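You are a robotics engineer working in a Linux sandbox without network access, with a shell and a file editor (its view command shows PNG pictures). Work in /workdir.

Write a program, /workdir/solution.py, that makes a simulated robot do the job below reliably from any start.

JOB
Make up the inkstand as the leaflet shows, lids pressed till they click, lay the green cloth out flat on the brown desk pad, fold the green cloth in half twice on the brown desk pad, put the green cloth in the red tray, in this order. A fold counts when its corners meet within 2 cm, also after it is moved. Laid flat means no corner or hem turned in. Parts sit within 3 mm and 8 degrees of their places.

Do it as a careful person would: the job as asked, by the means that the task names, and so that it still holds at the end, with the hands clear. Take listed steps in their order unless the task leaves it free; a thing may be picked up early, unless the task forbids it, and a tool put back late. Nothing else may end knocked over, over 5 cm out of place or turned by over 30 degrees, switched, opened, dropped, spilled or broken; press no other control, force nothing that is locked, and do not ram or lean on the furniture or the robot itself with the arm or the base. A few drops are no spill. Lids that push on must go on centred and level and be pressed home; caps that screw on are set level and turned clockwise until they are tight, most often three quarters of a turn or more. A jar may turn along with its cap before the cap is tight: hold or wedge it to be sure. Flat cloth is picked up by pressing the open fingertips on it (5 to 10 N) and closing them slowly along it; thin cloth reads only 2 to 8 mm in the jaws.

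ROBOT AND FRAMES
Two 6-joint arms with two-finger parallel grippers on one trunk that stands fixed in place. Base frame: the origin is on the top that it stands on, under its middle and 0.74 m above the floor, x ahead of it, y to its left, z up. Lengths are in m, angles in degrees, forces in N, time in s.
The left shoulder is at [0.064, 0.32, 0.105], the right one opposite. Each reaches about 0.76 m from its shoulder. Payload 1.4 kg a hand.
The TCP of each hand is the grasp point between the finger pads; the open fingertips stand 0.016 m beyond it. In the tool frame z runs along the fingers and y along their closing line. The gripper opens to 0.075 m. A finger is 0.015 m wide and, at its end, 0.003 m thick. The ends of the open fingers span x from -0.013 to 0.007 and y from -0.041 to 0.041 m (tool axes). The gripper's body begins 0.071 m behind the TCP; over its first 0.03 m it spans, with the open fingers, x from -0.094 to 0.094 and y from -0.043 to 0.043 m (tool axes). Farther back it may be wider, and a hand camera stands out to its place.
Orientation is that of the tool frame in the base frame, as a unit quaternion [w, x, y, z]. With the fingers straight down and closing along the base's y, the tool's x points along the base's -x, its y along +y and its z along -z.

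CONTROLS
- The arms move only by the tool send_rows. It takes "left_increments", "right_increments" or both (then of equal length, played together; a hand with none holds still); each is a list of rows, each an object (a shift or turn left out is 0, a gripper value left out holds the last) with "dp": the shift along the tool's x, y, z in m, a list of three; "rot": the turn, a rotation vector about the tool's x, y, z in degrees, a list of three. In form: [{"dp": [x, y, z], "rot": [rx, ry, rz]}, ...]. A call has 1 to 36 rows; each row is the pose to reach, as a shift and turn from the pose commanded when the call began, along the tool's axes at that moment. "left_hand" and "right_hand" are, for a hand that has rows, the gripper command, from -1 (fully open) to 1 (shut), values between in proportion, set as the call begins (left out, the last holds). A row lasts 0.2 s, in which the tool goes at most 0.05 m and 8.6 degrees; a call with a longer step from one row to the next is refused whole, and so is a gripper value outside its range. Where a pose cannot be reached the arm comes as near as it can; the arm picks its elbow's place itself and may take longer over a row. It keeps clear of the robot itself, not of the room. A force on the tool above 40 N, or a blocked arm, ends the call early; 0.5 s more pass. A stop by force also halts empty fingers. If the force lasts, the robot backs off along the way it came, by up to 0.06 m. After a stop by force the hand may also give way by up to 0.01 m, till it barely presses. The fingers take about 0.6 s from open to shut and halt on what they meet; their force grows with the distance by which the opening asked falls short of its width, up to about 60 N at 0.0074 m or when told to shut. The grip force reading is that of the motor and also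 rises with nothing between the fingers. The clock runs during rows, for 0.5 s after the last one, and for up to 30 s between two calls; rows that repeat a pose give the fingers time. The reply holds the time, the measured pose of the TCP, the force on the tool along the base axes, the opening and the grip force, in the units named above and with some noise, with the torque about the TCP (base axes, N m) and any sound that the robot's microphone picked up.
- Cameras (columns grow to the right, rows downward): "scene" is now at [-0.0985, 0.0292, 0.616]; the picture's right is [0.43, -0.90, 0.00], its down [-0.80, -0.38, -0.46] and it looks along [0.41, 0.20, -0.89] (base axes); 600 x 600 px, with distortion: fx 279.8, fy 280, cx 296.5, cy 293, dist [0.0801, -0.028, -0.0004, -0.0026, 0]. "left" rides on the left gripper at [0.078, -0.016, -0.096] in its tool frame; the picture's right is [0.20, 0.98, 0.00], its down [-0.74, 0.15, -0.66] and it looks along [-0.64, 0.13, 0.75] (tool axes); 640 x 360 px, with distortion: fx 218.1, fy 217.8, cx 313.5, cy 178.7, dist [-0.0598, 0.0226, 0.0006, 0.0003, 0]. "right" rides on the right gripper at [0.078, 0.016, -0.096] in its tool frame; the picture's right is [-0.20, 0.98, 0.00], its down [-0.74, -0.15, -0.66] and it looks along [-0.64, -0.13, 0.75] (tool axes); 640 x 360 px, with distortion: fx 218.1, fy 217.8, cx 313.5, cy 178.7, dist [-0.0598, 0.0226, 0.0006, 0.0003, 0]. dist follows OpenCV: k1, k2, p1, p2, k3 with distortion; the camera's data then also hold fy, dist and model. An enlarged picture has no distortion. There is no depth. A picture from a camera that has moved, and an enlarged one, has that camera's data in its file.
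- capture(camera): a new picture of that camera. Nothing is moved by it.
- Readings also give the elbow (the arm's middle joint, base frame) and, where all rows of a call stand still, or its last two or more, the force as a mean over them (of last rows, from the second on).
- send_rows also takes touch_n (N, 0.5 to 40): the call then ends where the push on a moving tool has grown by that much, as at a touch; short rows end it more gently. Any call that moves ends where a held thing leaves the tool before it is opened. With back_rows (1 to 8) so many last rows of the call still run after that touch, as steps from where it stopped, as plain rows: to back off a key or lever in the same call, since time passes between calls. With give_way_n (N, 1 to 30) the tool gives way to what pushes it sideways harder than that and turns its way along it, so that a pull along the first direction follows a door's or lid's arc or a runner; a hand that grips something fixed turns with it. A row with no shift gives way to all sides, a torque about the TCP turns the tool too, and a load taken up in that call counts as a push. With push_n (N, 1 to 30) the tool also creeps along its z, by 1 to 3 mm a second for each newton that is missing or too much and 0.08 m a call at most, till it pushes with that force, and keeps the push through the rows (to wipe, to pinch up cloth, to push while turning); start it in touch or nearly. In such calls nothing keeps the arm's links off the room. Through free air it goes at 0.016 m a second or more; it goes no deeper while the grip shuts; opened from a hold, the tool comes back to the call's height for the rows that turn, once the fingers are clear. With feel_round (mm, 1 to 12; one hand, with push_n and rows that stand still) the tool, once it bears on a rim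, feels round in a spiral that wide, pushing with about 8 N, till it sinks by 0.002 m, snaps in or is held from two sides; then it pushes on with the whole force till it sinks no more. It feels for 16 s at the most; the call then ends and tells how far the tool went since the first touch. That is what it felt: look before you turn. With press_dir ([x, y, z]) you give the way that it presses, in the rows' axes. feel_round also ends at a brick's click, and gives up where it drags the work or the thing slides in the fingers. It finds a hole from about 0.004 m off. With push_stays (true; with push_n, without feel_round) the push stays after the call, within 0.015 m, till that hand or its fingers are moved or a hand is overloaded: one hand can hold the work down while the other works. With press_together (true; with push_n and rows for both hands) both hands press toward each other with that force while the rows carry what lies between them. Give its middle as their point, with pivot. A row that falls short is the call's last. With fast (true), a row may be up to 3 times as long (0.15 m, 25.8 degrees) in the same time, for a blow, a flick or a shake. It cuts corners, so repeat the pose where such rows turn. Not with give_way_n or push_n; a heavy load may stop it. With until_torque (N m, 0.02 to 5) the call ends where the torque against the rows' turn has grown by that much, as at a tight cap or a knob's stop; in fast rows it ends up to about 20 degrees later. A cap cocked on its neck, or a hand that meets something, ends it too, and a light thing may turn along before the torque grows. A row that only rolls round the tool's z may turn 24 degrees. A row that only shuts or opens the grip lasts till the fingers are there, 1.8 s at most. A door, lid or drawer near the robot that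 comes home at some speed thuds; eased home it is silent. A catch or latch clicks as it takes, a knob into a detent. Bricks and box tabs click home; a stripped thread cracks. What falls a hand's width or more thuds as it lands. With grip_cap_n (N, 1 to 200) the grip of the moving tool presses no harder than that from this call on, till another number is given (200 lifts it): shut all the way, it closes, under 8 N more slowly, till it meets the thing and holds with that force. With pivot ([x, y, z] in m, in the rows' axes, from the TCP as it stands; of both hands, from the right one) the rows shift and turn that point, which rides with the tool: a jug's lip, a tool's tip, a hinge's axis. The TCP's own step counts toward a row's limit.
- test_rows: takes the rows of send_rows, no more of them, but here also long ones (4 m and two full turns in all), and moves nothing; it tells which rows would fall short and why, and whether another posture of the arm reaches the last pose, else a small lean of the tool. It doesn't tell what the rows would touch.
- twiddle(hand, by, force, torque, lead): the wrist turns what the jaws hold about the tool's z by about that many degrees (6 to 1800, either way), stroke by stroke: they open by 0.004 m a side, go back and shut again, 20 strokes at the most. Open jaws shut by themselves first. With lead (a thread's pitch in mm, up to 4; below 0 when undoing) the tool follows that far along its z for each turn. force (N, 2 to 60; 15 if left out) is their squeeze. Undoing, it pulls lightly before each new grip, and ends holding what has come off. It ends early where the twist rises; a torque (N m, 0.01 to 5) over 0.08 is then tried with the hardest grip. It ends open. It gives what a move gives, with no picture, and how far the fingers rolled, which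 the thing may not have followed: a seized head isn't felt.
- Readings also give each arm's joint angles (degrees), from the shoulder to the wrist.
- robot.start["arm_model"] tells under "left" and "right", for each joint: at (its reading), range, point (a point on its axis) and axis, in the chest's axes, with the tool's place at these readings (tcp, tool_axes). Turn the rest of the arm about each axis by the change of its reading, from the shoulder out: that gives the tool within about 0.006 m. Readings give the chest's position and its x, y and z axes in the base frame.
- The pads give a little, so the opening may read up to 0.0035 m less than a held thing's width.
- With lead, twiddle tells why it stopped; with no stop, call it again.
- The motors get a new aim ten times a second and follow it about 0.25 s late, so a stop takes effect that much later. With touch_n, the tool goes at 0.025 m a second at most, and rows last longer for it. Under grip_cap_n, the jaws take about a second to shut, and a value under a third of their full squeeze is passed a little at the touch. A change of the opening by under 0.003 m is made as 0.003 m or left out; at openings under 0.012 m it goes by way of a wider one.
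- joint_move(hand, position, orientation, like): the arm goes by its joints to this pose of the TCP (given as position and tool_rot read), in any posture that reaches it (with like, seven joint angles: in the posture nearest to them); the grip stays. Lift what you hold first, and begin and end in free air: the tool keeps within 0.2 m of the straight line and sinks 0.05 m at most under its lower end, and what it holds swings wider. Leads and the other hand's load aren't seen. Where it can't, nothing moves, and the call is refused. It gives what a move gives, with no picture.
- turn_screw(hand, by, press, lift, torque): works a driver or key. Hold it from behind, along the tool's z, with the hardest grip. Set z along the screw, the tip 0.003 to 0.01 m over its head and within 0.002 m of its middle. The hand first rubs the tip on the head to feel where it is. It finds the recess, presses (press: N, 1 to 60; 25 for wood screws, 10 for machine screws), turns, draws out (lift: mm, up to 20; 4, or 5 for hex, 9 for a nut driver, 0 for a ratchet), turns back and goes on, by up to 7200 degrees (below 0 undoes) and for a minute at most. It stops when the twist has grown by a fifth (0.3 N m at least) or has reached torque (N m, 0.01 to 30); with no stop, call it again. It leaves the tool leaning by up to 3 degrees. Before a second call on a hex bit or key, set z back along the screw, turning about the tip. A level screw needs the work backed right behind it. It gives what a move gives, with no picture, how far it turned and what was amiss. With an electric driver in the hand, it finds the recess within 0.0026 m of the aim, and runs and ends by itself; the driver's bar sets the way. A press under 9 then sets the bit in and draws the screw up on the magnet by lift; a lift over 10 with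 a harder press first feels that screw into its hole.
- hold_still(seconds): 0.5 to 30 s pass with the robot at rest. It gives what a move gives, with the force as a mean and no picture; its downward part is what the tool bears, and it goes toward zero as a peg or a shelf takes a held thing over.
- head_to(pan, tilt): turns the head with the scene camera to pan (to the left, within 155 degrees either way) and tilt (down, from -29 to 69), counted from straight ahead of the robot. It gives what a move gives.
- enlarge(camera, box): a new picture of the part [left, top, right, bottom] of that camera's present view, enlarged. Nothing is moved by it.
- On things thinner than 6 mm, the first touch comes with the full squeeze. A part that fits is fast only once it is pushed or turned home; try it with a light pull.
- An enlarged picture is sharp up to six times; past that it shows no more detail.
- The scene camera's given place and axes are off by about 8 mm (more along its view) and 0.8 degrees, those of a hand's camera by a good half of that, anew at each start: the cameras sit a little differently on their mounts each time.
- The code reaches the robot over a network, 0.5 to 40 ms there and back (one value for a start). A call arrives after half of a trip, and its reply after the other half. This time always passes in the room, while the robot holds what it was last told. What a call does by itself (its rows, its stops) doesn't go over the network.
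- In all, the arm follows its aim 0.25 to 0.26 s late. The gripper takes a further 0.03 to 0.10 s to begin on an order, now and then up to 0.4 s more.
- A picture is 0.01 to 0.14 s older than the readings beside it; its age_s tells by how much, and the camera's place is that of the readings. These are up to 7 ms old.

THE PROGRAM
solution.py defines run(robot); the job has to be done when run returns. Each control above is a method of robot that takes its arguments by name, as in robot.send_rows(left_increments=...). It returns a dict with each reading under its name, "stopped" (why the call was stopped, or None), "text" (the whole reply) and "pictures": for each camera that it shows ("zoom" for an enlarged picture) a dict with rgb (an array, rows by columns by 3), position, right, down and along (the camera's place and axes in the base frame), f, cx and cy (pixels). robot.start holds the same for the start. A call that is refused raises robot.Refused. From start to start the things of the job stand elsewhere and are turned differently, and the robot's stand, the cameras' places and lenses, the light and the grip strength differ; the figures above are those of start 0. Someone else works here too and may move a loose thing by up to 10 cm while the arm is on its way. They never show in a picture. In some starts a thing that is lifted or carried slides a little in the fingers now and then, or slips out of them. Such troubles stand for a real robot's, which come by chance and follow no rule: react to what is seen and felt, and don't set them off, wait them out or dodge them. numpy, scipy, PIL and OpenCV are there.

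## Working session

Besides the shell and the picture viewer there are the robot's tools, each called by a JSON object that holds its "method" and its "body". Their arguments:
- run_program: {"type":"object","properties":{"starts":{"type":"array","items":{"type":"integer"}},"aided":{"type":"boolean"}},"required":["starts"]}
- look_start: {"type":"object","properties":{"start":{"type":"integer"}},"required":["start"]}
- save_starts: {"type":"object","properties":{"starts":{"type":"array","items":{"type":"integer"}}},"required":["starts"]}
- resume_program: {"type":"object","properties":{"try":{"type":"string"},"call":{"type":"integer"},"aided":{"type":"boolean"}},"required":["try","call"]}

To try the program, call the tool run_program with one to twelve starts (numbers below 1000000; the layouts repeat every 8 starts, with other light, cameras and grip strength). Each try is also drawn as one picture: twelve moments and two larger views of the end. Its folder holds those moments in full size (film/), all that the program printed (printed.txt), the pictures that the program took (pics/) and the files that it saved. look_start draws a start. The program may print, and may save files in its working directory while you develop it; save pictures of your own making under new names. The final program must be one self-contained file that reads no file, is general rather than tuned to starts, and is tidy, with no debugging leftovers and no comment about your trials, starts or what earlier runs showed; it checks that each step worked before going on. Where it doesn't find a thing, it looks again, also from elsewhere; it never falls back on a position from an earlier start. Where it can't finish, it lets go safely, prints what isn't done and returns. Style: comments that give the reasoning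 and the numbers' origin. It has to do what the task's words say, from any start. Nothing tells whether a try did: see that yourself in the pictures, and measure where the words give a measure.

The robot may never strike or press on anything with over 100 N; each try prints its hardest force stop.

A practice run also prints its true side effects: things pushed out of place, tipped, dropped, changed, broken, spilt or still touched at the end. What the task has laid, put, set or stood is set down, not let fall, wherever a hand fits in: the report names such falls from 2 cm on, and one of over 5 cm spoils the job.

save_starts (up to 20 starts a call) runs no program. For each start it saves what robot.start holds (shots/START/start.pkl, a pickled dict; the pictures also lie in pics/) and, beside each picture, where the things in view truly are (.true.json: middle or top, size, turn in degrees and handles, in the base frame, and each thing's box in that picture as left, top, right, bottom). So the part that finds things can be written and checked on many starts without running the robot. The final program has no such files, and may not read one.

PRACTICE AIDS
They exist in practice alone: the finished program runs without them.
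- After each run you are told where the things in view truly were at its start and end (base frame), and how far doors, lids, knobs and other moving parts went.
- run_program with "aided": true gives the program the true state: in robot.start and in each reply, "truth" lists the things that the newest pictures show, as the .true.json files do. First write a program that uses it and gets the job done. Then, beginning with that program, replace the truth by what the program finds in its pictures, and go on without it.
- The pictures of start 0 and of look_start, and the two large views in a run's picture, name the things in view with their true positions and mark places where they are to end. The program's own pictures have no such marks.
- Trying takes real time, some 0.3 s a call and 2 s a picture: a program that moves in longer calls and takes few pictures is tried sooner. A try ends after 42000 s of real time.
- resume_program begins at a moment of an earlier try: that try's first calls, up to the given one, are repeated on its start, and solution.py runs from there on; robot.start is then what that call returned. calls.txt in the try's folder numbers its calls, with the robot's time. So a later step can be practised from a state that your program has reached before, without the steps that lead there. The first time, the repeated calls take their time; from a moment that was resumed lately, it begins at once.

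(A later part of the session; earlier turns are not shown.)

```bash
cd /workdir && cat src/g_ink.py
```

```text
# ----------------------------------------------------- inkstand: assembly

# Places (x, y, yaw) from which the hand looks over the desk, as high as it gets with its fingers down.
LOOKOUTS = [(0.33, 0.54, 0), (0.25, 0.55, 0), (0.10, 0.55, 0), (0.30, 0.56, 90), (0.28, 0.44, 90),
            (0.15, 0.68, 10), (0.12, 0.50, 90), (0.33, 0.42, -30), (0.25, 0.65, 45)]
LOOKOUT_HEIGHT = 0.17


def leaflet_parts():
    """The parts in the leaflet's order. With the rail behind, it has blue on the left and red on the right."""
    wells = [Part('inkwell', 'red', 0.048), Part('inkwell', 'blue', -0.048)]
    sockets = [Part('socket', 'steel', 0.098), Part('socket', 'steel', -0.098)]
    lids = [Part('lid', 'gold', well.slot, well) for well in wells]
    pens = [Part('pen', colour, socket.slot, socket) for colour, socket in zip(('red', 'blue'), sockets)]
    return wells + lids + sockets + [Part('shaker', 'copper', 0.0)] + pens


class Inkstand:
    """Makes up the inkstand with the left arm, the only one that reaches it."""

    def __init__(self, rig):
        self.rig, self.arm, self.parts = rig, rig.left, leaflet_parts()
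        self.base = self.carried = None

    def note(self, part, where):
        part.where = where
        self.rig.obstacles.pop(part, None)
        if where is not None:
            self.rig.obstacles[part] = part.balls(where)

    def note_base(self, where):
        self.base = where
        for part in self.parts:
            if part.seated:
                self.note(part, self.seat(part, part.home))

    def seat(self, part, z):
        return np.r_[placed([part.slot, 0, 0], self.base)[:2], self.base[2], z, 0, 0]

    def bulk(self):
        """Points around the carried part, in the tool's axes."""
        part = self.carried
        return np.r_[at(part.body, 0), part.body, [[0, 0, part.height]]] @ self.held[1].T + self.held[0]

    def behind_hand(self, view):
        hidden = self.arm.fingers_in(view)
        if self.carried:
            hidden = np.maximum(hidden, grown(silhouette(self.arm.from_tool(view), self.bulk()), 4))
        return hidden

    def behind_seated(self, view, base):
        hidden = self.behind_hand(view)
        for part in self.parts:
            if part.seated and base is not None:
                cover = placed(placed(part.body, (part.slot, 0, 0, part.home)), base)
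                hidden = np.maximum(hidden, grown(silhouette(view, np.r_[cover, at(cover, BASE_TOP)]), 4))
        return hidden

    def fit_base(self, view, where, sd):
        hidden = self.behind_seated(view, where)
        return EdgeFit(view, lambda x: view.project(placed(BASE_OUTLINE, x)), np.r_[where[:3], 0, 0, 0],
                       np.diag(np.square([sd, sd, sd * 400, 0.0007, 0.25, 0.25])), PALE_WOOD, hidden, 0.25)

    def sight_base(self, view):
        where, score = locate(view, BASE_OUTLINE, BASE_TOP, PALE_WOOD, 0.25, WORK, np.arange(0, 360, 2.0))
        fit = max((self.fit_base(view, where + [0, 0, flip], 0.002) for flip in (0, 180)), key=lambda fit: fit.count)
        DEBUG_FIT('base %.2f' % score, fit)
        if fit.count > 80 and fit.share > 0.75:
            self.note_base(fit.x)

    def sight_parts(self, view, name):
        """Note where the loose parts of this name stand; returns those that the picture shows."""
        loose, seen = [part for part in self.parts if part.name == name and not part.seated], []
        for fit in loose[0].sightings(view, self.behind_seated(view, self.base)):
            on_base = self.base is not None and (
                np.abs((fit.x[:2] - self.base[:2]) @ rot('z', self.base[2])[:2, :2]) < np.divide(BASE_SIZE, 2) + 0.008).all()
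            if loose and not on_base:
                part = min(loose, key=lambda part: 0.015 if part.where is None else length(part.where[:2] - fit.x[:2]))
                self.note(part, fit.x)
                loose.remove(part)
                seen.append(part)
        return seen

    def survey(self, wanted=()):
        """Look around until the base and the wanted parts are found."""
        for lookout in LOOKOUTS + [None]:
            missing = sorted({part.name for part in wanted if part.where is None})
            if not missing and self.base is not None:
                return
            if lookout is None:
                raise Trouble('the %s is not to be found' % (missing + ['base'])[0])
            self.arm.go(*self.arm.raised((at(lookout, 0.0), down(lookout[2])), LOOKOUT_HEIGHT),
                        opening=None if self.carried else FULL_OPENING)
            view = self.arm.look()
            if self.base is None:
                self.sight_base(view)
            for name in missing:
                self.sight_parts(view, name)
            if len(wanted) == 1: SAVE('survey', view.rgb); LOG('survey', lookout, TRUE(wanted[0]))

    def gripping(self, part, where, yaw, pitch, rise=0.0):
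        """The hand's pose on a part, with the lower corners of its fingers at the part's grasp height."""
        R = down(yaw, pitch)
        low = min((R @ [x, 0, TIP])[2] for x in (HEEL, TOE))
        spot = placed([0, 0, part.grasp], where)
        return at(spot - R @ [-0.001, 0, 0.008], spot[2] - low + rise), R

    def plan(self, part):
        """The hand's pitch and its yaws at the tray and at the base that leave the most room at both."""
        arm, seat, opening = self.arm, self.seat(part, part.home), part.width + 0.016
        hidden = {key: self.rig.obstacles.pop(key) for key in (part, part.host) if key in self.rig.obstacles}

        def comfort(where, yaw, pitch):
            ease = min(arm.ease(self.gripping(part, where, yaw, pitch, rise), None, opening) for rise in (0, 0.025, 0.05))
            return min(ease, 1.5) - (wrap(yaw - arm.outward(where)) / 200) ** 2 - (pitch / 35) ** 2

        options = []
        for pitch in range(-15, 36, 5):
            if part.kind == 'inkwell':
                twist = wrap(seat[2] - part.where[2], 90)
                pairs = [(yaw, yaw + twist) for yaw in part.where[2] + np.arange(0, 360, 90)]
            else:
                pairs = [[max(arm.outward(where) + np.arange(-100, 101, 10), key=lambda yaw: comfort(where, yaw, pitch))
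                          for where in (part.where, seat)]]
            options += [(min(comfort(part.where, a, pitch), comfort(seat, b, pitch)), pitch, a, b) for a, b in pairs]
        self.rig.obstacles.update(hidden)
        LOG('plan', part.name, np.round(max(options), 2))
        if max(options)[0] < -0.5:
            raise Trouble('the hand cannot get at the %s' % part.name)
        return max(options)[1:]

    def grasp(self, part, where, yaw):
        """Come down on a part, grip it and lift it."""
        arm = self.arm
        arm.move(*self.gripping(part, where, yaw, self.pitch), 0.015)
        arm.grip(0.0, 6, grip_cap_n=58)
        self.note(part, None)
        LOG('picked', part.name, arm.width, ERR(part, where))
        if not -0.0045 < arm.width - part.width < 0.002:  # the pads give by up to 3.5 mm
            raise Trouble('the fingers have missed the %s' % part.name)
        # The part's frame in the tool's axes, turned so that its x runs along the fingers' faces.
        (p, R), (foot, axes) = arm.pose, pose_of(where)
        lean = np.degrees(axes[:2, 2] @ toward(yaw))  # across the fingers they have set it upright
        self.carried, self.held = part, (R.T @ (foot - p) * [1, 0, 1], R.T @ rot('z', yaw) @ rot('y', lean))
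        arm.load = carried(part.balls(), self.held)
        self.rise()

    def rise(self):
        self.rig.travel({self.arm: [self.arm.raised(self.arm.goal, rise) for rise in (0.04, 0.072)]}, 0.015)

    def release(self, part):
        arm = self.arm
        arm.follow([(arm.goal[0] + UP * 0.002, arm.goal[1])] * 4, part.width + 0.012, rest=0)
        self.carried, arm.load = None, arm.load[:0]
        self.rise()

    def pick(self, part):
        """Fetch a loose part. It may have been moved meanwhile, so it is sighted again from just above."""
        arm = self.arm
        for _ in range(4):
            self.survey([part])
            before, (self.pitch, yaw, self.yaw) = part.where, self.plan(part)
            arm.go(*arm.raised(self.gripping(part, before, yaw, self.pitch), 0.072), opening=part.width + 0.016)
            view = arm.look()
            if part not in self.sight_parts(view, part.name):
                SAVE('unseen', view.rgb); LOG('unseen', TRUE(part))
                self.note(part, None)
            elif length(part.where[:2] - before[:2]) < 0.008:
                self.origin, self.first_yaw = part.where, yaw + wrap(part.where[2] - before[2], 90)
                return self.grasp(part, self.origin, self.first_yaw)
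        raise Trouble('the %s is not where it was seen' % part.name)

    def bearing(self, part, foot):
        """The hand's pose that holds the part upright with its foot at this point."""
        yaw = self.base[2] + 90 * round((self.yaw - self.base[2]) / 90) if part.kind == 'inkwell' else self.yaw
        R = rot('z', yaw) @ self.held[1].T
        return foot - R @ self.held[0], R

    def foot(self):
        p, R = self.arm.pose
        return p + R @ self.held[0]

    def measure_held(self, part, view):
        """See how the part sits in the fingers. If it is not as it was gripped, it has slid along them."""
        local, hidden = self.arm.from_tool(view), self.arm.fingers_in(view, 0.001)
        fit, slid = (part.fit(local, hidden, np.zeros(6), sd, self.held) for sd in
                     ([0.0015, 0.0005, 0.5, 0.0015, 0.2, 0.3], [0.003, 0.0005, 0.5, 0.006, 0.2, 3.0]))
        LOG('held', (fit.x * [1000, 1000, 1, 1000, 1, 1]).round(1), '%.2f %.2f' % (fit.share, slid.share), fit.count, slid.count, ERR(part, np.r_[self.foot()[:2], 0, self.foot()[2]]))
        if slid.count > 1.3 * fit.count and slid.share > 0.6:
            fit = slid
            DEBUG_FIT('slid', fit); LOG('SLID', (fit.x * [1000, 1000, 1, 1000, 1, 1]).round(1))
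        if fit.share > 0.5:
            shift, twist = pose_of(fit.x)
            self.held = (self.held[0] + self.held[1] @ shift, self.held[1] @ twist)
        else: DEBUG_FIT('badheld', fit)

    def come_over(self, part):
        """Carry the part to above its seat, making sure that the base is still there."""
        arm = self.arm
        for _ in range(3):
            self.survey()
            arm.go(*arm.raised(self.bearing(part, at(self.seat(part, 0), 0)), 0.08))
            fit = self.fit_base(arm.look(), self.base, 0.002)
            if fit.count >= 20 and fit.share > 0.7:
                return self.note_base(fit.x)
            DEBUG_FIT('nobase', fit)
            self.base = None
        raise Trouble('the base is not where it was seen')

    def take_aim(self, part):
        """Measure the held part and its seat in one picture, so that the arm's errors drop out."""
        arm, (p, R), seat = self.arm, self.arm.pose, self.seat(part, part.entry)
        view = arm.look(np.r_[self.bulk(), (placed(rectangle(0, 0, 0, 0.05, 0.05), seat) - p) @ R], 4)
        self.measure_held(part, view)
        if part.host:
            fit = part.host.fit(view, self.behind_hand(view), self.seat(part, HOLE_FLOOR),
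                                [0.001, 0.001, 0.7, 0.0005, 0.2, 0.2])
            entry = placed([0, 0, part.entry - HOLE_FLOOR], fit.x)
        else:
            fit = self.fit_base(view, self.base, 0.001)
            entry = placed([part.slot, 0, part.entry], fit.x)
        if fit.share < 0.6: DEBUG_FIT('badseat', fit)
        return (entry if fit.share > 0.6 else pose_of(seat)[0]), view.p

    def steer(self, part, points):
        """Lead the part's foot through points, making up for what the joints' friction holds back."""
        extra = np.zeros(3)
        for point in points:
            self.arm.move(*self.bearing(part, point + extra), 0.004, free=False)
            extra[:2] += 0.8 * (point - self.foot())[:2]

    def insert(self, part):
        """Put the carried part into its seat; it counts as in when it has sunk by half of the way."""
        arm, early = self.arm, 0.0
        for _ in range(3):
            arm.move(*self.bearing(part, at(self.seat(part, 0), part.entry + 0.02)), 0.015)
            entry, eye = self.take_aim(part)
            # One picture leaves open how far off things are. Meeting the rim too early or late tells it.
            aim = entry + early * (eye - entry) / (eye - entry)[2]
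            self.steer(part, [aim + rise * UP for rise in (0.010, 0.005, 0.002)])
            press(arm, 8, 7)
            rim, enough = self.foot()[2], aim[2] - (part.entry - part.home) / 2
            LOG('  push', ((self.foot() - aim) * 1000).round(1))
            if rim > enough:
                arm.look(); LOG('  RIM', TRUE(part, True), 'yaw %.0f' % self.yaw)
                try:
                    push(arm, [arm.goal] * 7, 8, feel_round=4)
                except Trouble:  # it also stops on finding the hole
                    if arm.width < part.width / 2:
                        raise
                press(arm, 8, 7)
                LOG('  feel', ((self.foot() - aim) * 1000).round(1))
                enough = rim - (part.entry - part.home) / 2
            if self.foot()[2] < enough:
                return
            early = np.clip(rim - entry[2], -0.003, 0.008)
        raise Trouble('the %s does not go in' % part.name)

    def click(self, part):
        """Press a lid home: first as it is held, and should the fingers slide, with their tips on its top."""
        arm, rig = self.arm, self.rig
        top = self.foot() + part.height * UP
        for _ in range(3):
            if not rig.clicked:
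                push(arm, [arm.goal] * 6, 30)
        LOG('  lid', rig.clicked, ((self.foot() - top + part.height * UP) * 1000).round(1))
        self.release(part)
        if not rig.clicked:
            R = arm.lean(top, self.yaw)[1]
            arm.move(top + 0.01 * UP - R @ [(TOE + HEEL) / 2, 0, TIP], R, 0.012, opening=0.0)
            press(arm, 8)
            for _ in range(3):
                if not rig.clicked:
                    push(arm, [arm.goal] * 6, 30)
            LOG('  top', rig.clicked, ((arm.tips - top) * 1000).round(1))
            self.rise()

    def place(self, part):
        """Seat the carried part. A lid that has not clicked, or a part that stands askew, is taken up again."""
        arm = self.arm
        for _ in range(3):
            self.come_over(part)
            self.rig.clicked = False
            self.insert(part)
            where = np.r_[self.foot()[:2], self.base[2], part.home, 0, 0]
            if part.kind == 'lid':
                self.click(part)
                part.seated = self.rig.clicked
            else:
                self.release(part)
                view = arm.look()
                fit = part.fit(view, arm.fingers_in(view), where, [0.0012, 0.0012, 1, 0.003, 1.5, 1.5])
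                part.seated = fit.share > 0.38  # of its outline; over 0.5 when it sits right, under 0.3 when it leans
                if fit.share < 0.5: DEBUG_FIT('after', fit)
                LOG('placed', part.name, 'share %.2f z %.4f' % (fit.share, fit.x[3]), fit.x[4:].round(), TRUE(part, True))
            if part.seated:
                return self.note_base(self.base)
            self.grasp(part, where, self.yaw)
        raise Trouble('the %s does not sit right' % part.name)

    def back_off(self, part):
        """After a mishap, stand a part that is still held where it came from, and take the hand up."""
        arm = self.arm
        if self.carried and arm.width > part.width / 2:
            if self.foot()[2] < 0.07:
                self.rise()
            R = rot('z', self.first_yaw) @ self.held[1].T
            pose = (pose_of(self.origin)[0] + 0.004 * UP - R @ self.held[0], R)
            arm.go(*arm.raised(pose, 0.07))
            arm.move(*pose, 0.012)
            press(arm, 5)
        if arm.tips[2] < 0.09:
            self.release(part)
        self.carried, arm.load = None, arm.load[:0]

    def study_base(self):
        """Refine the arm's model where it matters most, from views (along, z, yaw, pitch) of the base's holes."""
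        arm, model = self.arm, self.rig.model
        model.add('base', self.base[:3], [0.005, 0.005, 1.5])
        for along, z, yaw, pitch in [(0.0, 0.09, -60, 0), (0.02, 0.08, 0, 0), (-0.01, 0.10, 50, 0), (0.08, 0.09, 0, 12)]:
            pose = (placed([along, 0, z], self.base), down(arm.outward(self.base) + yaw, pitch))
            if arm.ease(pose) > 0.2:
                arm.go(*pose)
                learn_from(arm, [BASE_MARK])
            else: LOG('skip base view', along, yaw, Posture(arm, pose).room.round(1))
        self.base = np.r_[model['base'], 0, 0, 0]

    def make_up(self):
        self.survey(self.parts)
        del self.rig.obstacles['parts tray']  # each part is now known by itself
        self.study_base()
        for part in self.parts:
            for _ in range(6):
                try:
                    self.pick(part)
                    self.place(part)
                    break
                except MISHAPS as trouble:
                    SAVE('trouble', self.arm.look().rgb); MARK(self.rig, 'ink%d' % _calls[0])
                    LOG('TROUBLE', trouble, WHERE(trouble), self.arm.width, self.arm.tips, TRUE(part))
                    with contextlib.suppress(Trouble):
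                        self.back_off(part)
                    if 'not to be found' in str(trouble): break
            else:
                raise Trouble('the %s is not in its place' % part.name)
        self.rig.obstacles['parts tray'] = beside_pad(self.rig, 0.04)
        self.rig.obstacles['base'] = carried(BASE_BALLS, pose_of(self.base))
        step_aside(self.rig)
```

```bash
cd /workdir && cat src/f_ink.py src/d_cal.py
```

```text
# ------------------------------------------------------- inkstand: shapes

# All sizes were measured in calibrated pictures. The base's x runs along it, its rail is at +y.
BASE_TOP, BASE_SIZE = 0.024, (0.236, 0.080)
BASE_OUTLINE = np.concatenate(
    [segment([-0.118, -0.04, BASE_TOP], [0.118, -0.04, BASE_TOP], 60), arc(0, 0, BASE_TOP, 0.0128, 24, 0, -360),
     segment([0.118, -0.04, BASE_TOP], [0.118, 0.02, BASE_TOP], 16),
     segment([-0.118, 0.02, BASE_TOP], [-0.118, -0.04, BASE_TOP], 16)]
    + [polygon(rectangle(x, 0, BASE_TOP, 0.0396, 0.0396)[::-1], 10) for x in (-0.048, 0.048)]
    + [arc(x, 0, BASE_TOP, 0.0108, 24, 0, -360) for x in (-0.098, 0.098)])
BASE_BALLS = np.concatenate([chain([-0.10, y, 0.02, 0.025], [0.10, y, 0.02, 0.025], 8) for y in (-0.02, 0.02)])
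PALE_WOOD = np.array([0.8, 0.7, -0.5])  # brighter and yellower than both the holes and the desk
BASE_MARK = ('base', BASE_OUTLINE, PALE_WOOD, 0.25)
HOLE_FLOOR, TRAY_FLOOR = 0.012, 0.005
WORK = Plan((0.0, 0.28), (0.44, 0.80), 0.002)  # the desk beside the left arm
# What sets a part off from its ground, as weights for the logarithms of red, green and blue.
TINTS = {'red': [1.0, -0.6, -0.4], 'blue': [-1.0, 0.1, 0.9], 'gold': [0.5, 0.5, -1.0],
         'copper': [1.0, -0.5, -0.5], 'steel': [0.0] * 3, 'glossy': [0.0] * 3}


def colours(view):
    """How surely each pixel has each colour; the ramps lie between the hues measured on the things."""
    hue, bright = hues(view, 0.8), np.log(blur(view.rgb.max(-1), 0.8) + 3)
    grey = (length(hue) < 0.4) & (bright > np.median(bright))
    a, b = np.moveaxis(hue - (commonest(hue[grey], 0.04) if grey.any() else 0), -1, 0)
    bright -= np.percentile(bright, 70)

    def ramp(value, start, end):
        return np.clip((value - start) / (end - start), 0, 1).astype(np.float32)

    lit = ramp(bright, -1.7, -1.3)
    return {'red': ramp(a + b, 0.15, 0.35) * ramp(a, 0.15, 0.3) * lit, 'blue': ramp(b - a, 0.2, 0.35) * lit,
            'gold': ramp(-b - a, 0.25, 0.45) * lit, 'copper': ramp(a, 0.35, 0.48) * ramp(a + b, 0.45, 0.25) * lit,
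            'dark': ramp(bright, -0.5, -1.0), 'steel': ramp(np.hypot(a, b), 0.35, 0.2) * ramp(bright, -0.6, -0.2)}


class Part:
    """A part of the inkstand: its shape (in mm), where it is and where it belongs.

    slot is its place along the base; host is the part that it goes on or in, if not the base.
    """

    def __init__(self, kind, colour, slot, host=None):
        self.kind, self.slot, self.host = kind, slot, host
        self.name = '%s %s' % (colour, kind)
        self.where, self.seated = None, False
        self.entry, self.home = BASE_TOP, HOLE_FLOOR  # heights of its foot on entering and when home
        self.edges = []  # inner edges that show besides its outline
        # Each sign is a colour, whether it must or must not show, and the points where.
        if kind == 'inkwell':
            self.width, self.height, self.grasp = 0.038, 0.043, 0.017
            self.body = np.r_[rectangle(0, 0, 0, 0.0374, 0.0374), rectangle(0, 0, 0.0338, 0.0374, 0.0374)]
            self.edges = [('glossy', lathe((9.75, 34), (9.75, 41.3))), ('glossy', lathe((6.9, 43.1)))]
            self.signs = [(colour, 1, lathe((16, 4), (16, 30))), (colour, 0, lathe((5, 41))), (colour, 0, lathe((42, 17)))]
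        elif kind == 'lid':
            self.width, self.height, self.grasp = 0.028, 0.019, 0.003
            self.body = lathe((13.9, 0), (13.9, 14.3), (11, 16.6), (6, 18.3), (1, 19))
            self.signs = [(colour, 1, lathe((11, 3), (11, 13), (4, 10))), (colour, 0, lathe((24, 9)))]
            self.entry, self.home = HOLE_FLOOR + 0.043, HOLE_FLOOR + 0.034
        elif kind == 'socket':
            self.width, self.height, self.grasp = 0.020, 0.034, 0.017
            self.body = lathe((9.4, 0), (10, 3), (10, 34))
            self.edges = [('glossy', lathe((10, 34))), ('glossy', lathe((6, 34)))]
            self.signs = [(colour, 1, lathe((8.2, 34))), ('dark', 1, lathe((4, 34)))]
        elif kind == 'shaker':
            self.width, self.height, self.grasp = 0.024, 0.045, 0.021
            self.body = lathe((11.4, 0), (11.9, 2), (11.9, 40), (8.4, 44.8))
            self.signs = [(colour, 1, lathe((9, 4), (9, 22), (8, 40))), (colour, 0, lathe((22, 22)))]
        else:
            self.width, self.height, self.grasp = 0.012, 0.122, 0.062
            self.body = lathe((5.2, 26), (6, 45), (6, 95), (3.6, 119), (1.5, 121.6))
            self.signs = [(colour, 1, lathe((3, 45), (3, 70), (3, 95), (1, 115))), (colour, 0, lathe((16, 55), (14, 100)))]
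            self.entry, self.home = HOLE_FLOOR + 0.034, HOLE_FLOOR + 0.006
        self.edges = [(colour, self.body)] + self.edges

    def balls(self, where=(0, 0, 0)):
        radius = min(self.width / 2, 0.009)
        spots = rectangle(0, 0, 0, *[self.width - 2 * radius] * 2) * (1.1 if self.kind == 'inkwell' else 0.75)
        levels = np.linspace(radius, self.height - radius, 2 + int(self.height / 0.02))
        return np.c_[placed(np.concatenate([at(spots, z) for z in levels]), where), np.full(4 * len(levels), radius)]

    def likeness(self, view, shades, spots):
        """From 0 to 1, how much the picture looks as if the part stood on each of these spots."""
        score = 1.0
        for colour, wanted, points in self.signs:
            uv = view.project(spots[..., None, :] + points[::6])
            share = sample(shades[colour], uv) * view.inside(uv)
            score = score * (share.mean(-1) ** 2 if wanted else 1 - share.mean(-1))
        return score

    def fit(self, view, hidden, where, sd, frame=(np.zeros(3), np.eye(3))):
        """Lay the part's edges on a picture, starting from a place that is given in some frame."""
        def pixels(points, x):
            return view.project(placed(points, x) @ frame[1].T + frame[0])

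        outline = np.concatenate([contour(body, pixels(body, where), 48) for _, body in self.edges])
        tints = np.repeat([TINTS[colour] for colour, _ in self.edges], 48, 0)
        return EdgeFit(view, lambda x: pixels(outline, x), where, np.diag(np.square(sd)), tints, hidden, 0.3)

    def sightings(self, view, hidden):
        """Fits of parts like this one that stand in a picture; where it is expected, less proof will do."""
        shades = {colour: shade * (1 - hidden) for colour, shade in colours(view).items()}
        score, found = blur(self.likeness(view, shades, at(WORK.xy, TRAY_FLOOR)), 0.7), []
        square, lean = self.kind == 'inkwell', 2.5 if self.kind == 'pen' else 0.01  # pens have play in their holes
        sd = np.array([0.002, 0.002, 10 if square else 0.01, 0.0002, lean, lean])
        for _ in range(3):
            spot, sure = WORK.xy[np.unravel_index(score.argmax(), score.shape)], score.max()
            if sure < 0.08:
                break
            score[length(WORK.xy - spot) < 0.025] = 0
            fit = max((self.fit(view, hidden, [*spot, yaw, TRAY_FLOOR, 0, 0], sd)
                       for yaw in ((0, 30, 60) if square else (0,))), key=lambda fit: fit.count)
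            fit = self.fit(view, hidden, fit.x, sd * 0.5)
            expected = self.where is not None and length(self.where[:2] - fit.x[:2]) < 0.01
            if fit.share + sure < 1.0: LOG('   sight', self.name, fit.x[:3], 'sure %.2f share %.2f' % (sure, fit.share), expected, ERR(self, fit.x))
            if fit.share + sure > (0.6 if expected else 0.9) and fit.found.mean() > (0.35 if expected else 0.5):
                found.append(fit)
        return found
# ------------------------------------------------------------ calibration

DESK = Plan((-0.10, -0.42), (0.50, 0.82), 0.004)  # all of the desk that lies before the arms
GAZE = (30, 60)  # pan and tilt of the head that show it
PAD_SIDE = 0.42
PAD_OUTLINE = polygon(rectangle(0, 0, 0.0003, PAD_SIDE, PAD_SIDE), 70)
BROWN = np.array([1.0, -0.6, -0.4])  # the pad against the grey desk, in logarithms of red, green, blue


def find_fingertips(shown, gone, local):
    """Pixels of the two open fingertips: what is dark in one picture and not in the other."""
    a, b = (blur(view.rgb[..., 0], 0.8) ** 2 + 1 for view in (shown, gone))
    b *= np.median(a / b)
    dark = a < 0.35 * b
    if dark.sum() < 500:
        return None
    cover = cv2.resize((b - a) / np.maximum(b - np.median(a[dark]), 900), None, fx=3, fy=3, interpolation=cv2.INTER_CUBIC)
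    labels, count = ndimage.label(ndimage.binary_opening(cover > 0.5, iterations=3))
    if count < 2:
        return None
    tips = []
    for label in 1 + np.argsort(np.bincount(labels.ravel())[1:])[-2:]:
        rays = local.rays((np.argwhere(labels == label)[:, ::-1] + 0.5) / 3 - 0.5)
        points = local.p - rays * (local.p[0] / rays[:, :1])  # on the plane of the two fingers
        end = points[:, 2].max()
        tips.append([0.0, points[points[:, 2] > end - 0.0015, 1].mean(), end])
    tips = np.array(sorted(tips, key=lambda tip: tip[1]))
    plausible = abs(tips[0, 2] - tips[1, 2]) < 0.003 and 0.06 < tips[1, 1] - tips[0, 1] < 0.1
    return local.project(tips) if plausible else None


def learn_fingertips(arm):
    """Tie the hand's camera to its fingers. The hand must be open over a bright, plain ground."""
    around = np.array([[x, y, z] for x in (-0.004, 0.016) for y in (-0.052, 0.052) for z in (0.0, 0.03)])
    arm.grip(FULL_OPENING)
    shown = arm.look(around)
    arm.grip(0.004)
    gone = arm.look(around)
    arm.grip(FULL_OPENING)
    pixels = find_fingertips(shown, gone, arm.from_tool(shown))
    if pixels is None:
        return False
    # Where a finger's outline ends, measured against cameras calibrated by turning the wrist.
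    tips = np.array([[0.0056, s * (shown.width / 2 + 0.00155), TIP] for s in (-1, 1)])
    arm.rig.model.observe(arm.unknowns[1:], lambda x: (arm.from_tool(shown, x).project(tips) - pixels).ravel() / 0.5)
    return True


def pad_alone(view, where, hidden):
    """A copy of a view with only the pad left on bare desk, and the mask of what hides its edge.

    The wooden rims of desk and trays have the pad's tint, only stronger, and would catch the outline.
    """
    hue = hues(view)
    inner = view.project(placed(at(Plan((-0.2, -0.2), (0.2, 0.2), 0.005).xy, 0.0), where))
    inner = inner[view.inside(inner) & (sample(hidden, inner) == 0)]
    if len(inner) < 100:
        return view, np.ones_like(hidden)
    pad = opened((length(hue - commonest(sample(hue, inner), 0.04)) < 0.08) & (hidden == 0), 2.5)
    labels = ndimage.label(pad)[0]
    pad &= np.isin(labels, labels[opened(pad, 6)])
    ring = grown(pad, 8) & ~grown(pad, 3) & (view.rgb[..., 1] > np.median(view.rgb[pad, 1]))
    desk = length(hue - commonest(hue[ring], 0.04)) < 0.12
    on_edge = opened(~pad & ~desk, 2.5) & grown(pad, 3)
    alone = copy.copy(view)
    alone.rgb = np.where(grown(pad, 5)[..., None], view.rgb, np.median(view.rgb[ring & desk], 0))
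    return alone, np.maximum(hidden, grown(on_edge, 4))


def learn_from(arm, marks):
    """Fit the arm's errors to one more picture of things of known shape; marks: (name, outline, tint, strong)."""
    model, view = arm.rig.model, arm.look()
    play = 'play %d' % len(model.slots)
    model.add(play, 0.0, PLAY_SD)
    used = False
    for name, outline, tint, strong in marks:
        names = arm.unknowns + [play, name]
        shown, hidden = view, arm.fingers_in(view)
        if name == 'pad':
            shown, hidden = pad_alone(view, model['pad'], hidden)
        fit = EdgeFit(shown, lambda x, o=outline: arm.camera(view, x).project(placed(o, x[27:])),
                      *model.belief(names), tint, hidden, strong)
        DEBUG_FIT('learn ' + name, fit)
        if fit.count >= 40 and fit.share > 0.45 and fit.surprise < 7:
            model.observe(names, lambda x, f=fit: f.misfit(x) / 0.5)
            used = True
    return used


def learn_pad(rig):
    """Find the desk pad from the head and fit the head camera to its square."""
    where, score = locate(rig.look(), PAD_OUTLINE, 0.0, BROWN, 0.15, DESK, np.arange(-45, 45, 1.5))
    if score < 0.25:
        return False
    view = rig.look(placed(rectangle(0, 0, 0, PAD_SIDE, PAD_SIDE), where), 12)
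    sd = [0.015, 0.015, 2.0]
    shown, hidden = pad_alone(view, where, np.zeros(view.rgb.shape[:2], np.float32))
    fit = EdgeFit(shown, lambda x: rig.head_camera(view, x).project(placed(PAD_OUTLINE, x[9:])),
                  np.r_[np.zeros(9), where], np.diag(np.r_[HEAD_CAMERA_SD, sd] ** 2), BROWN, hidden, 0.15)
    DEBUG_FIT('pad %.2f' % score, fit)
    if fit.share < 0.5:
        return False
    rig.model.add('pad', fit.x[9:], sd)
    rig.model.observe(['head camera', 'pad'], lambda x: fit.misfit(x) / 0.5)
    return True


PAD_MARK = ('pad', PAD_OUTLINE, BROWN, 0.15)

TRAY_OUTLINE = polygon(rectangle(0, 0, 0, 0.218, 0.218), 40)  # as much of its red floor as the rim leaves in view
TRAY_RIM = np.c_[polygon(rectangle(0, 0, 0.012, 0.233, 0.233), 18)[:, 0], np.full(72, 0.010)]
# Poses (x, y from the pad's middle, z, yaw, pitch, roll) that show a hand the pad's edges with all joints turned.
PAD_VIEWS = {'left': [(0.13, 0.06, 0.13, -85, 0, 0), (-0.02, -0.11, 0.15, -100, 10, 0), (0.11, -0.09, 0.14, -45, 5, 0),
                      (0.16, 0.04, 0.09, 0, 0, -45), (0.11, 0.09, 0.16, 30, 0, 0)],
             'right': [(0.13, -0.18, 0.12, 85, 15, 0), (0.0, -0.25, 0.15, 120, 5, 0), (0.13, -0.26, 0.10, 140, 0, -15),
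                       (0.12, -0.15, 0.22, 60, 30, 0), (0.14, -0.05, 0.12, 60, 30, 0), (0.15, -0.13, 0.09, 0, 0, 45),
                       (0.08, -0.17, 0.14, 10, 5, 15)]}
ASIDE = {'left': ([0.31, 0.44, 0.20], 25.0), 'right': ([0.36, -0.25, 0.16], 10.0)}  # out of the head's sight of the pad


def find_tray(rig):
    """The place of the red tray, whose rim the hands keep clear of from then on."""
    for pan in (None, 0, -30):
        if pan is not None:
            rig.turn_head(pan, GAZE[1])
        where, score = locate(rig.look(), TRAY_OUTLINE, 0.013, np.array([0.6, -1.0, 0.4]), 0.3, DESK, np.arange(-45, 45, 2.0))
        LOG('tray', where, score, TRUTH.get('red tray', [{}])[0].get('centre'))
        if score > 0.3:
            break
    else:
        raise Trouble('the red tray is not to be found')
    if pan is not None:
        rig.turn_head(*GAZE)
    rig.obstacles['tray'] = carried(TRAY_RIM, pose_of(where))
    return where


def find_brink(rig):
    """The x of the desk's front edge, where its bright rim gives way to the floor."""
    pad = rig.model['pad']
    plan = Plan(pad[:2] + [PAD_SIDE / 2 + 0.01, -0.17], pad[:2] + [PAD_SIDE / 2 + 0.10, 0.15], 0.0005)
    light = np.median(plan.picture(rig.look(at(plan.xy, 0.0)), 0.0)[0][..., 0], axis=1) ** 2
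    return plan.xy[ndimage.gaussian_filter1d(light, 2, order=1).argmin(), 0, 0]


def step_aside(rig, arms=None):
    for arm in arms or (rig.right, rig.left):
        if length(arm.tips - ASIDE[arm.side][0]) > 0.01:
            arm.go(*arm.lean(*ASIDE[arm.side]))


def beside_pad(rig, height):
    """Balls that fill the front of the desk to the left of the pad, where the parts tray stands."""
    plan = Plan((0.04, PAD_SIDE / 2 + 0.035), (0.21, 0.50), 0.04)
    spots = placed(at(plan.xy.reshape(-1, 2), height - 0.035), rig.model['pad'])
    return np.c_[spots, np.full(len(spots), 0.035)]


def calibrate_arm(arm, heap):
    """Show the hand its fingertips over bare spots of the pad, and then the pad from many sides."""
    pad = arm.rig.model['pad']
    spots = [placed([x, -MIRROR[arm.side] * y, 0.035], pad) for y in (0.11, 0.15, 0.05) for x in (0.14, 0.07, 0.0)]
    for spot in sorted(spots, key=lambda spot: -min(length(heap.rim - spot[:2]).min(), 0.08))[:3]:
        arm.go(*arm.lean(spot, arm.outward(spot)))
        if learn_fingertips(arm):
            break
        LOG('no fingertips')
    else:
        raise Trouble('the %s camera does not see its fingers' % arm.side)
    used = 0
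    for x, y, z, *angles in PAD_VIEWS[arm.side]:
        pose = (placed([x, y, z], pad), down(*angles))
        if arm.ease(pose) > 0.2:
            arm.go(*pose)
            used += learn_from(arm, [PAD_MARK])
        else: LOG('skip view', x, y, z, arm.ease(pose))
    step_aside(arm.rig, [arm])
    if used < 3:
        raise Trouble('the %s camera does not see the pad' % arm.side)


def calibrate(rig):
    """The readings are off by up to 2 cm and 6 degrees; the pad's square serves to find out by how much."""
    for pan in (0, 15, -15):
        rig.turn_head(GAZE[0] + pan, GAZE[1])
        if learn_pad(rig):
            break
    else:
        raise Trouble('the desk pad is not to be found')
    rig.obstacles['parts tray'] = beside_pad(rig, 0.135)  # as high as a pen stands
    rig.left.move(*rig.left.raised(rig.left.goal, max(0, 0.19 - rig.left.tips[2])))
    step_aside(rig)
    find_tray(rig)
    heap = Patch(rig)
    rig.obstacles['heap'] = np.array([[*heap.middle, 0.0, 0.09]])
    for arm in (rig.right, rig.left):
        calibrate_arm(arm, heap)
    del rig.obstacles['heap']
```

```bash
cd /workdir && for s in 24 26 27 29 32 33; do echo "== $s"; tail -n 9 runs/077_start$s/log.txt | grep -v FAILED | cut -c1-330; done
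```

```text
== 24
[106 150s] plan gold lid [ 1.44  5.   10.64 79.27]
[108 154s]    sight gold lid [ 0.4482  0.4809 -0.    ] sure 0.37 share 0.29 False err [ 97.2 -93.1  -0.4] tilt 0
[110 159s] picked gold lid 0.0264 err [ 8.2  4.  -0.5] tilt 0
[115 165s] held [-0.8 -0.   0.   0.9  0.  -0.1] 1.00 1.00 28 28 err [7.3 4.5 0.3] tilt 0
[120 173s]   push [-0.1 -0.1 -8.5]
[121 175s]    >> send_rows ['heard: snap']
[121 175s]   lid True [-0.  -2.3 -4.8]
[122 176s]    >> send_rows ['stopped in row 2 (left hand): the force on the tool passed its limit at 40 N (the readings are from after the stop); the commanded pose is now the measured one']
== 26
[58 80s] fit 18 learn base n 172 share 1.00 surprise 6.5 rms 0.13
[60 83s] fit 19 learn base n 168 share 0.98 surprise 4.3 rms 0.24
[62 86s] fit 20 learn base n 106 share 1.00 surprise 4.4 rms 0.13
[62 86s] plan red inkwell [ 1.34 10.   87.02 91.09]
[64 89s]    sight red inkwell [0.3272 0.6429 0.0865] sure 0.15 share 0.17 False err [-11.8  17.9  -0.5] tilt 0 yaw 2.1
[64 89s]    sight red inkwell [ 0.3088  0.6207 30.6675] sure 0.13 share 0.18 False err [-30.2  -4.3  -0.4] tilt 0 yaw 32.7
[66 93s] picked red inkwell 0.0376 err [-3.4 -0.2 -0.7] tilt 0 yaw -1.3
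[67 96s]    >> send_rows ['stopped in row 7 (left hand): the held thing left the tool; the commanded pose is now the measured one']
== 27
[75 104s] held [ 2.  -0.2 -0.1  0.1  0.3 -1.5] 0.76 0.77 97 98 err [ 9.3 -0.1  2.1] tilt 1 yaw -15.0
[80 112s]   push [  0.3  -0.5 -10.3]
[83 116s] placed red inkwell share 0.78 z 0.0141 [-0. -2.] off [ 0. -1.  1.] tilt 0
[83 116s] plan blue inkwell [  1.39  10.    91.41 104.43]
[85 118s]    sight blue inkwell [ 0.2706  0.6452 87.0031] sure 0.12 share 0.28 False err [-10.4   1.2  -0.4] tilt 0 yaw -5.0
[85 118s]    sight blue inkwell [ 0.3161  0.6489 11.8335] sure 0.11 share 0.22 False err [35.1  4.9 -0.5] tilt 0 yaw 9.8
[87 123s] picked blue inkwell 0.0376 err [ 8.3  1.8 -0.6] tilt 0 yaw -0.7
[88 125s]    >> send_rows ['stopped in row 5 (left hand): the held thing left the tool; the commanded pose is now the measured one']
== 29
[78 110s]    sight red inkwell [ 0.3298  0.5725 57.9612] sure 0.10 share 0.30 False err [ -6.2 -37.5  -0.5] tilt 0 yaw -28.0
[78 110s] unseen [([0.264, 0.61, 0.027], 0), ([0.336, 0.61, 0.027], 0)]
[80 112s]    sight red inkwell [0.3254 0.5828 5.6867] sure 0.44 share 0.53 False err [-10.6 -27.2  -0.7] tilt 0 yaw 9.7
[80 112s] survey (0.33, 0.54, 0) [([0.264, 0.61, 0.027], 0), ([0.336, 0.61, 0.027], 0)]
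[80 112s] plan red inkwell [1.34 5.   5.69 4.58]
[82 114s]    sight red inkwell [0.3244 0.5861 5.2272] sure 0.43 share 0.56 True err [-11.6 -23.9  -0.6] tilt 0 yaw 9.2
[82 114s]    sight red inkwell [ 0.3285  0.5739 89.4971] sure 0.10 share 0.30 True err [ -7.5 -36.1  -0.4] tilt 0 yaw 3.5
[84 118s] picked red inkwell 0.0 err [-37.6  -8.9  -0.6] tilt 0 yaw 9.2
== 32
[58 78s] fit 18 learn base n 172 share 1.00 surprise 3.7 rms 0.11
[60 81s] fit 19 learn base n 165 share 1.00 surprise 2.5 rms 0.21
[62 84s] fit 20 learn base n 106 share 1.00 surprise 2.0 rms 0.13
[62 84s] plan red inkwell [ 1.19 15.   87.08 93.23]
[64 88s]    sight red inkwell [ 0.3283  0.6363 -0.5759] sure 0.14 share 0.24 False err [-20.7   2.3  -0.4] tilt 0 yaw 1.4
[64 88s]    sight red inkwell [0.3833 0.6308 1.3807] sure 0.11 share 0.24 False err [34.3 -3.2 -0.4] tilt 0 yaw 3.4
[66 92s] picked red inkwell 0.0375 err [ 2.9  1.3 -0.6] tilt 0 yaw -0.0
[67 93s]    >> send_rows ['stopped in row 5 (left hand): the held thing left the tool; the commanded pose is now the measured one']
== 33
[102 143s] placed blue inkwell share 0.93 z 0.0102 [ 2. -1.] off [ 0. -0.  1.] tilt 0
[102 143s] plan gold lid [ 1.44  5.   10.62 79.78]
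[106 152s] picked gold lid 0.0264 err [-1.7  3.1 -0.5] tilt 0
[111 158s] held [ 0.  -0.1 -0.   0.4  0.  -0.1] 1.00 1.00 26 26 err [-1.6  1.5  1.3] tilt 1
[116 166s]   push [ 0.3 -0.7 -8.4]
[117 168s]    >> send_rows ['heard: snap']
[117 168s]   lid True [-1.2 -1.8 -5.1]
[118 169s]    >> send_rows ['stopped in row 2 (left hand): the force on the tool passed its limit at 40 N (the readings are from after the stop); the commanded pose is now the measured one']
```

```bash
cd /workdir && grep -n "" runs/077_start29/log.txt | sed -n '14,70p' | cut -c1-200; for s in 25 28 30 31 34 35; do echo == $s; grep -E " lid | top |RIM|feel|SLID|bad|after|stopped" runs/077_start$s/log.txt | cut -c1-120 | grep -v -E "plan|picked|sight"; done; grep -n -E "^(12[0-3])" runs/077_start24/calls.txt | cut -c1-400
```

```text
14:[47 61s] fit 13 learn pad n 51 share 0.49 surprise 1.0 rms 0.05
15:[48 63s] pad [0.1916 0.229  0.6765]
16:[48 63s] MARK cal
17:[50 65s] fit 14 base 0.31 n 79 share 0.32 surprise 1.9 rms 0.28
18:[50 65s]    sight blue inkwell [ 0.386   0.4021 40.1052] sure 0.19 share 0.25 False err [  50.  -207.9   -0.5] tilt 0 yaw 44.1
19:[50 65s]    sight blue inkwell [ 0.3643  0.4293 37.0781] sure 0.13 share 0.26 False err [  28.3 -180.7   -0.5] tilt 0 yaw 41.1
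20:[50 65s]    sight blue inkwell [  0.339    0.4125 -28.2028] sure 0.13 share 0.18 False err [   3.  -197.5   -0.5] tilt 0 yaw -24.2
21:[50 65s]    sight blue pen [0.2741 0.5618 0.    ] sure 0.20 share 0.54 False err [  2.7 111.6  -0.4] tilt 0
22:[50 65s]    sight copper shaker [0.2944 0.4836 0.    ] sure 0.23 share 0.61 False err [ -5.6 -17.4  -0.6] tilt 0
23:[50 65s]    sight red inkwell [ 0.3255  0.5818 11.4626] sure 0.43 share 0.56 False err [-10.5 -28.2  -0.7] tilt 0 yaw 15.5
24:[50 65s]    sight red pen [ 0.3094  0.566  -0.    ] sure 0.21 share 0.40 False err [ 35.3 115.8  -0.8] tilt 0
25:[50 65s]    sight red pen [ 0.3235  0.5786 -0.    ] sure 0.10 share 0.58 False err [-29.6 116.8  -3.6] tilt 0
26:[50 65s]    sight steel socket [0.3467 0.4839 0.    ] sure 0.26 share 0.56 False err [-11.3 -17.1  -0.2] tilt 0
27:[50 65s]    sight steel socket [0.3278 0.4326 0.    ] sure 0.09 share 0.34 False err [-30.2 -68.4  -0. ] tilt 0
28:[52 70s] fit 15 base 0.33 n 71 share 0.47 surprise 2.0 rms 0.32
29:[52 70s]    sight blue inkwell [ 0.3863  0.3913 59.7599] sure 0.20 share 0.33 False err [  50.3 -218.7   -0.6] tilt 0 yaw -26.2
30:[52 70s]    sight blue inkwell [  0.4135   0.4044 -17.4088] sure 0.16 share 0.42 False err [  77.5 -205.6   -0.5] tilt 0 yaw -13.4
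31:[52 70s]    sight copper shaker [0.2911 0.4814 0.    ] sure 0.22 share 0.46 False err [ -8.9 -19.6  -0.6] tilt 0
32:[52 70s]    sight gold lid [0.4367 0.6652 0.    ] sure 0.08 share 0.44 False err [100.7 115.2  -0.5] tilt 0
33:[52 70s]    sight red pen [ 0.2379  0.4517 -0.    ] sure 0.18 share 0.54 False err [-13.9  -5.8  -1.7] tilt 0
34:[52 70s]    sight steel socket [ 0.2379  0.4818 -0.    ] sure 0.36 share 0.58 False err [ -4.1 -19.2  -0.1] tilt 0
35:[52 70s]    sight steel socket [ 0.3259  0.4336 -0.    ] sure 0.24 share 0.40 False err [-32.1 -67.4  -0. ] tilt 0
36:[54 75s] fit 16 base 0.76 n 196 share 0.80 surprise 13.9 rms 0.45
37:[54 75s]    sight steel socket [ 0.0963  0.5953 -0.    ] sure 0.23 share 0.39 False err [-145.7   94.3   -0. ] tilt 0
38:[54 75s]    sight steel socket [0.111  0.4215 0.    ] sure 0.20 share 0.53 False err [-131.   -79.5   -0.1] tilt 0
39:[54 75s]    sight steel socket [ 0.1123  0.5459 -0.    ] sure 0.16 share 0.41 False err [-129.7   44.9    0. ] tilt 0
40:[56 80s]    sight steel socket [ 0.1301  0.5957 -0.    ] sure 0.21 share 0.45 False err [-111.9   94.7   -0. ] tilt 0
41:[56 80s]    sight steel socket [ 0.1422  0.5617 -0.    ] sure 0.18 share 0.20 False err [-99.8  60.7  -0. ] tilt 0
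42:[56 80s]    sight steel socket [ 0.1443  0.4764 -0.    ] sure 0.15 share 0.44 False err [-97.7 -24.6   0.1] tilt 0
43:[58 83s]    sight copper shaker [ 0.2618  0.4375 -0.    ] sure 0.09 share 0.33 False err [-38.2 -63.5  -0.5] tilt 0
44:[58 83s]    sight steel socket [0.3534 0.4717 0.    ] sure 0.29 share 0.57 False err [ -4.6 -29.3  -0.1] tilt 0
45:[58 83s]    sight steel socket [ 0.1381  0.4123 -0.    ] sure 0.17 share 0.49 False err [-103.9  -88.7   -0.1] tilt 0
46:[60 87s]    sight steel socket [ 0.3199  0.4372 -0.    ] sure 0.22 share 0.42 False err [-38.1 -63.8   0. ] tilt 0
47:[60 87s]    sight steel socket [ 0.2175  0.6123 -0.    ] sure 0.19 share 0.33 False err [-24.5 111.3   0. ] tilt 0
48:[62 90s] fit 17 learn base n 220 share 1.00 surprise 10.5 rms 0.24
49:[64 92s] fit 18 learn base n 175 share 1.00 surprise 9.4 rms 0.18
50:[66 95s] fit 19 learn base n 164 share 0.99 surprise 8.3 rms 0.17
51:[68 98s] fit 20 learn base n 106 share 1.00 surprise 9.3 rms 0.20
52:[68 98s] plan red inkwell [ 1.34  5.   11.46  4.58]
53:[70 101s]    sight red inkwell [ 0.3348  0.592  -1.3675] sure 0.37 share 0.38 False err [ -1.2 -18.   -0.4] tilt 0 yaw 2.6
54:[70 101s]    sight red inkwell [ 0.3274  0.5718 -2.6915] sure 0.09 share 0.26 False err [ -8.6 -38.2  -0.5] tilt 0 yaw 1.3
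55:[70 101s] unseen [([0.264, 0.61, 0.027], 0), ([0.336, 0.61, 0.027], 0)]
56:[72 103s]    sight red inkwell [ 0.3257  0.582  11.1245] sure 0.41 share 0.54 False err [-10.3 -28.   -0.7] tilt 0 yaw 15.1
57:[72 103s] survey (0.33, 0.54, 0) [([0.264, 0.61, 0.027], 0), ([0.336, 0.61, 0.027], 0)]
58:[72 103s] plan red inkwell [ 1.34  5.   11.12  4.58]
59:[74 106s]    sight red inkwell [ 0.3364  0.5907 84.1947] sure 0.40 share 0.39 False err [  0.4 -19.3  -0.4] tilt 0 yaw -1.8
60:[74 106s]    sight red inkwell [ 0.33    0.5721 56.6162] sure 0.09 share 0.31 False err [ -6.  -37.9  -0.5] tilt 0 yaw -29.4
61:[74 106s] unseen [([0.264, 0.61, 0.027], 0), ([0.336, 0.61, 0.027], 0)]
62:[76 108s]    sight red inkwell [0.3256 0.5823 9.7537] sure 0.43 share 0.53 False err [-10.4 -27.7  -0.7] tilt 0 yaw 13.8
63:[76 108s] survey (0.33, 0.54, 0) [([0.264, 0.61, 0.027], 0), ([0.336, 0.61, 0.027], 0)]
64:[76 108s] plan red inkwell [1.34 5.   9.75 4.58]
65:[78 110s]    sight red inkwell [ 0.3364  0.5912 -6.1185] sure 0.40 share 0.38 False err [  0.4 -18.8  -0.4] tilt 0 yaw -2.1
66:[78 110s]    sight red inkwell [ 0.3298  0.5725 57.9612] sure 0.10 share 0.30 False err [ -6.2 -37.5  -0.5] tilt 0 yaw -28.0
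67:[78 110s] unseen [([0.264, 0.61, 0.027], 0), ([0.336, 0.61, 0.027], 0)]
68:[80 112s]    sight red inkwell [0.3254 0.5828 5.6867] sure 0.44 share 0.53 False err [-10.6 -27.2  -0.7] tilt 0 yaw 9.7
69:[80 112s] survey (0.33, 0.54, 0) [([0.264, 0.61, 0.027], 0), ([0.336, 0.61, 0.027], 0)]
70:[80 112s] plan red inkwell [1.34 5.   5.69 4.58]
== 25
[110 158s]   lid True [ 0.  0. -0.]
[127 186s]   lid True [ 0.  0. -0.]
[208 309s] fit 21 badheld n 7 share 0.47 surprise 2.4 rms 0.39
== 28
[111 160s]   lid True [-0.1 -2.4 -4.8]
[128 189s]   lid True [-0.5 -2.4 -4.9]
== 30
[117 165s]   lid True [ 0.1 -1.8 -4.7]
[134 191s]   lid True [-0.5 -1.3 -4.3]
[215 315s] fit 21 badheld n 6 share 0.46 surprise 2.3 rms 0.18
[225 330s] fit 22 after n 21 share 0.44 surprise 2.3 rms 0.49
== 31
[111 161s]   lid True [ 0.  -2.4 -5.5]
[128 189s]   lid True [-0.6 -2.  -4.8]
== 34
[111 158s]   lid True [0. 0. 0.]
[127 181s]   lid True [0. 0. 0.]
[144 207s]   RIM off [-0.  1.  6.] tilt 1 yaw 82
[145 213s]    >> send_rows ['the left tool went since the first touch: [-0.0003, 0.0009, -0.0056]', 'stopped in row 7 (l
[146 215s]   feel [  0.3  -0.5 -11.2]
== 35
[110 162s]   lid True [ 0.3 -2.3 -5.5]
[127 190s]   lid True [-0.7 -2.7 -5.1]
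120:120 173.1 s send_rows
121:121 174.9 s send_rows
122:122 175.6 s send_rows
123:123 175.7 s capture
```

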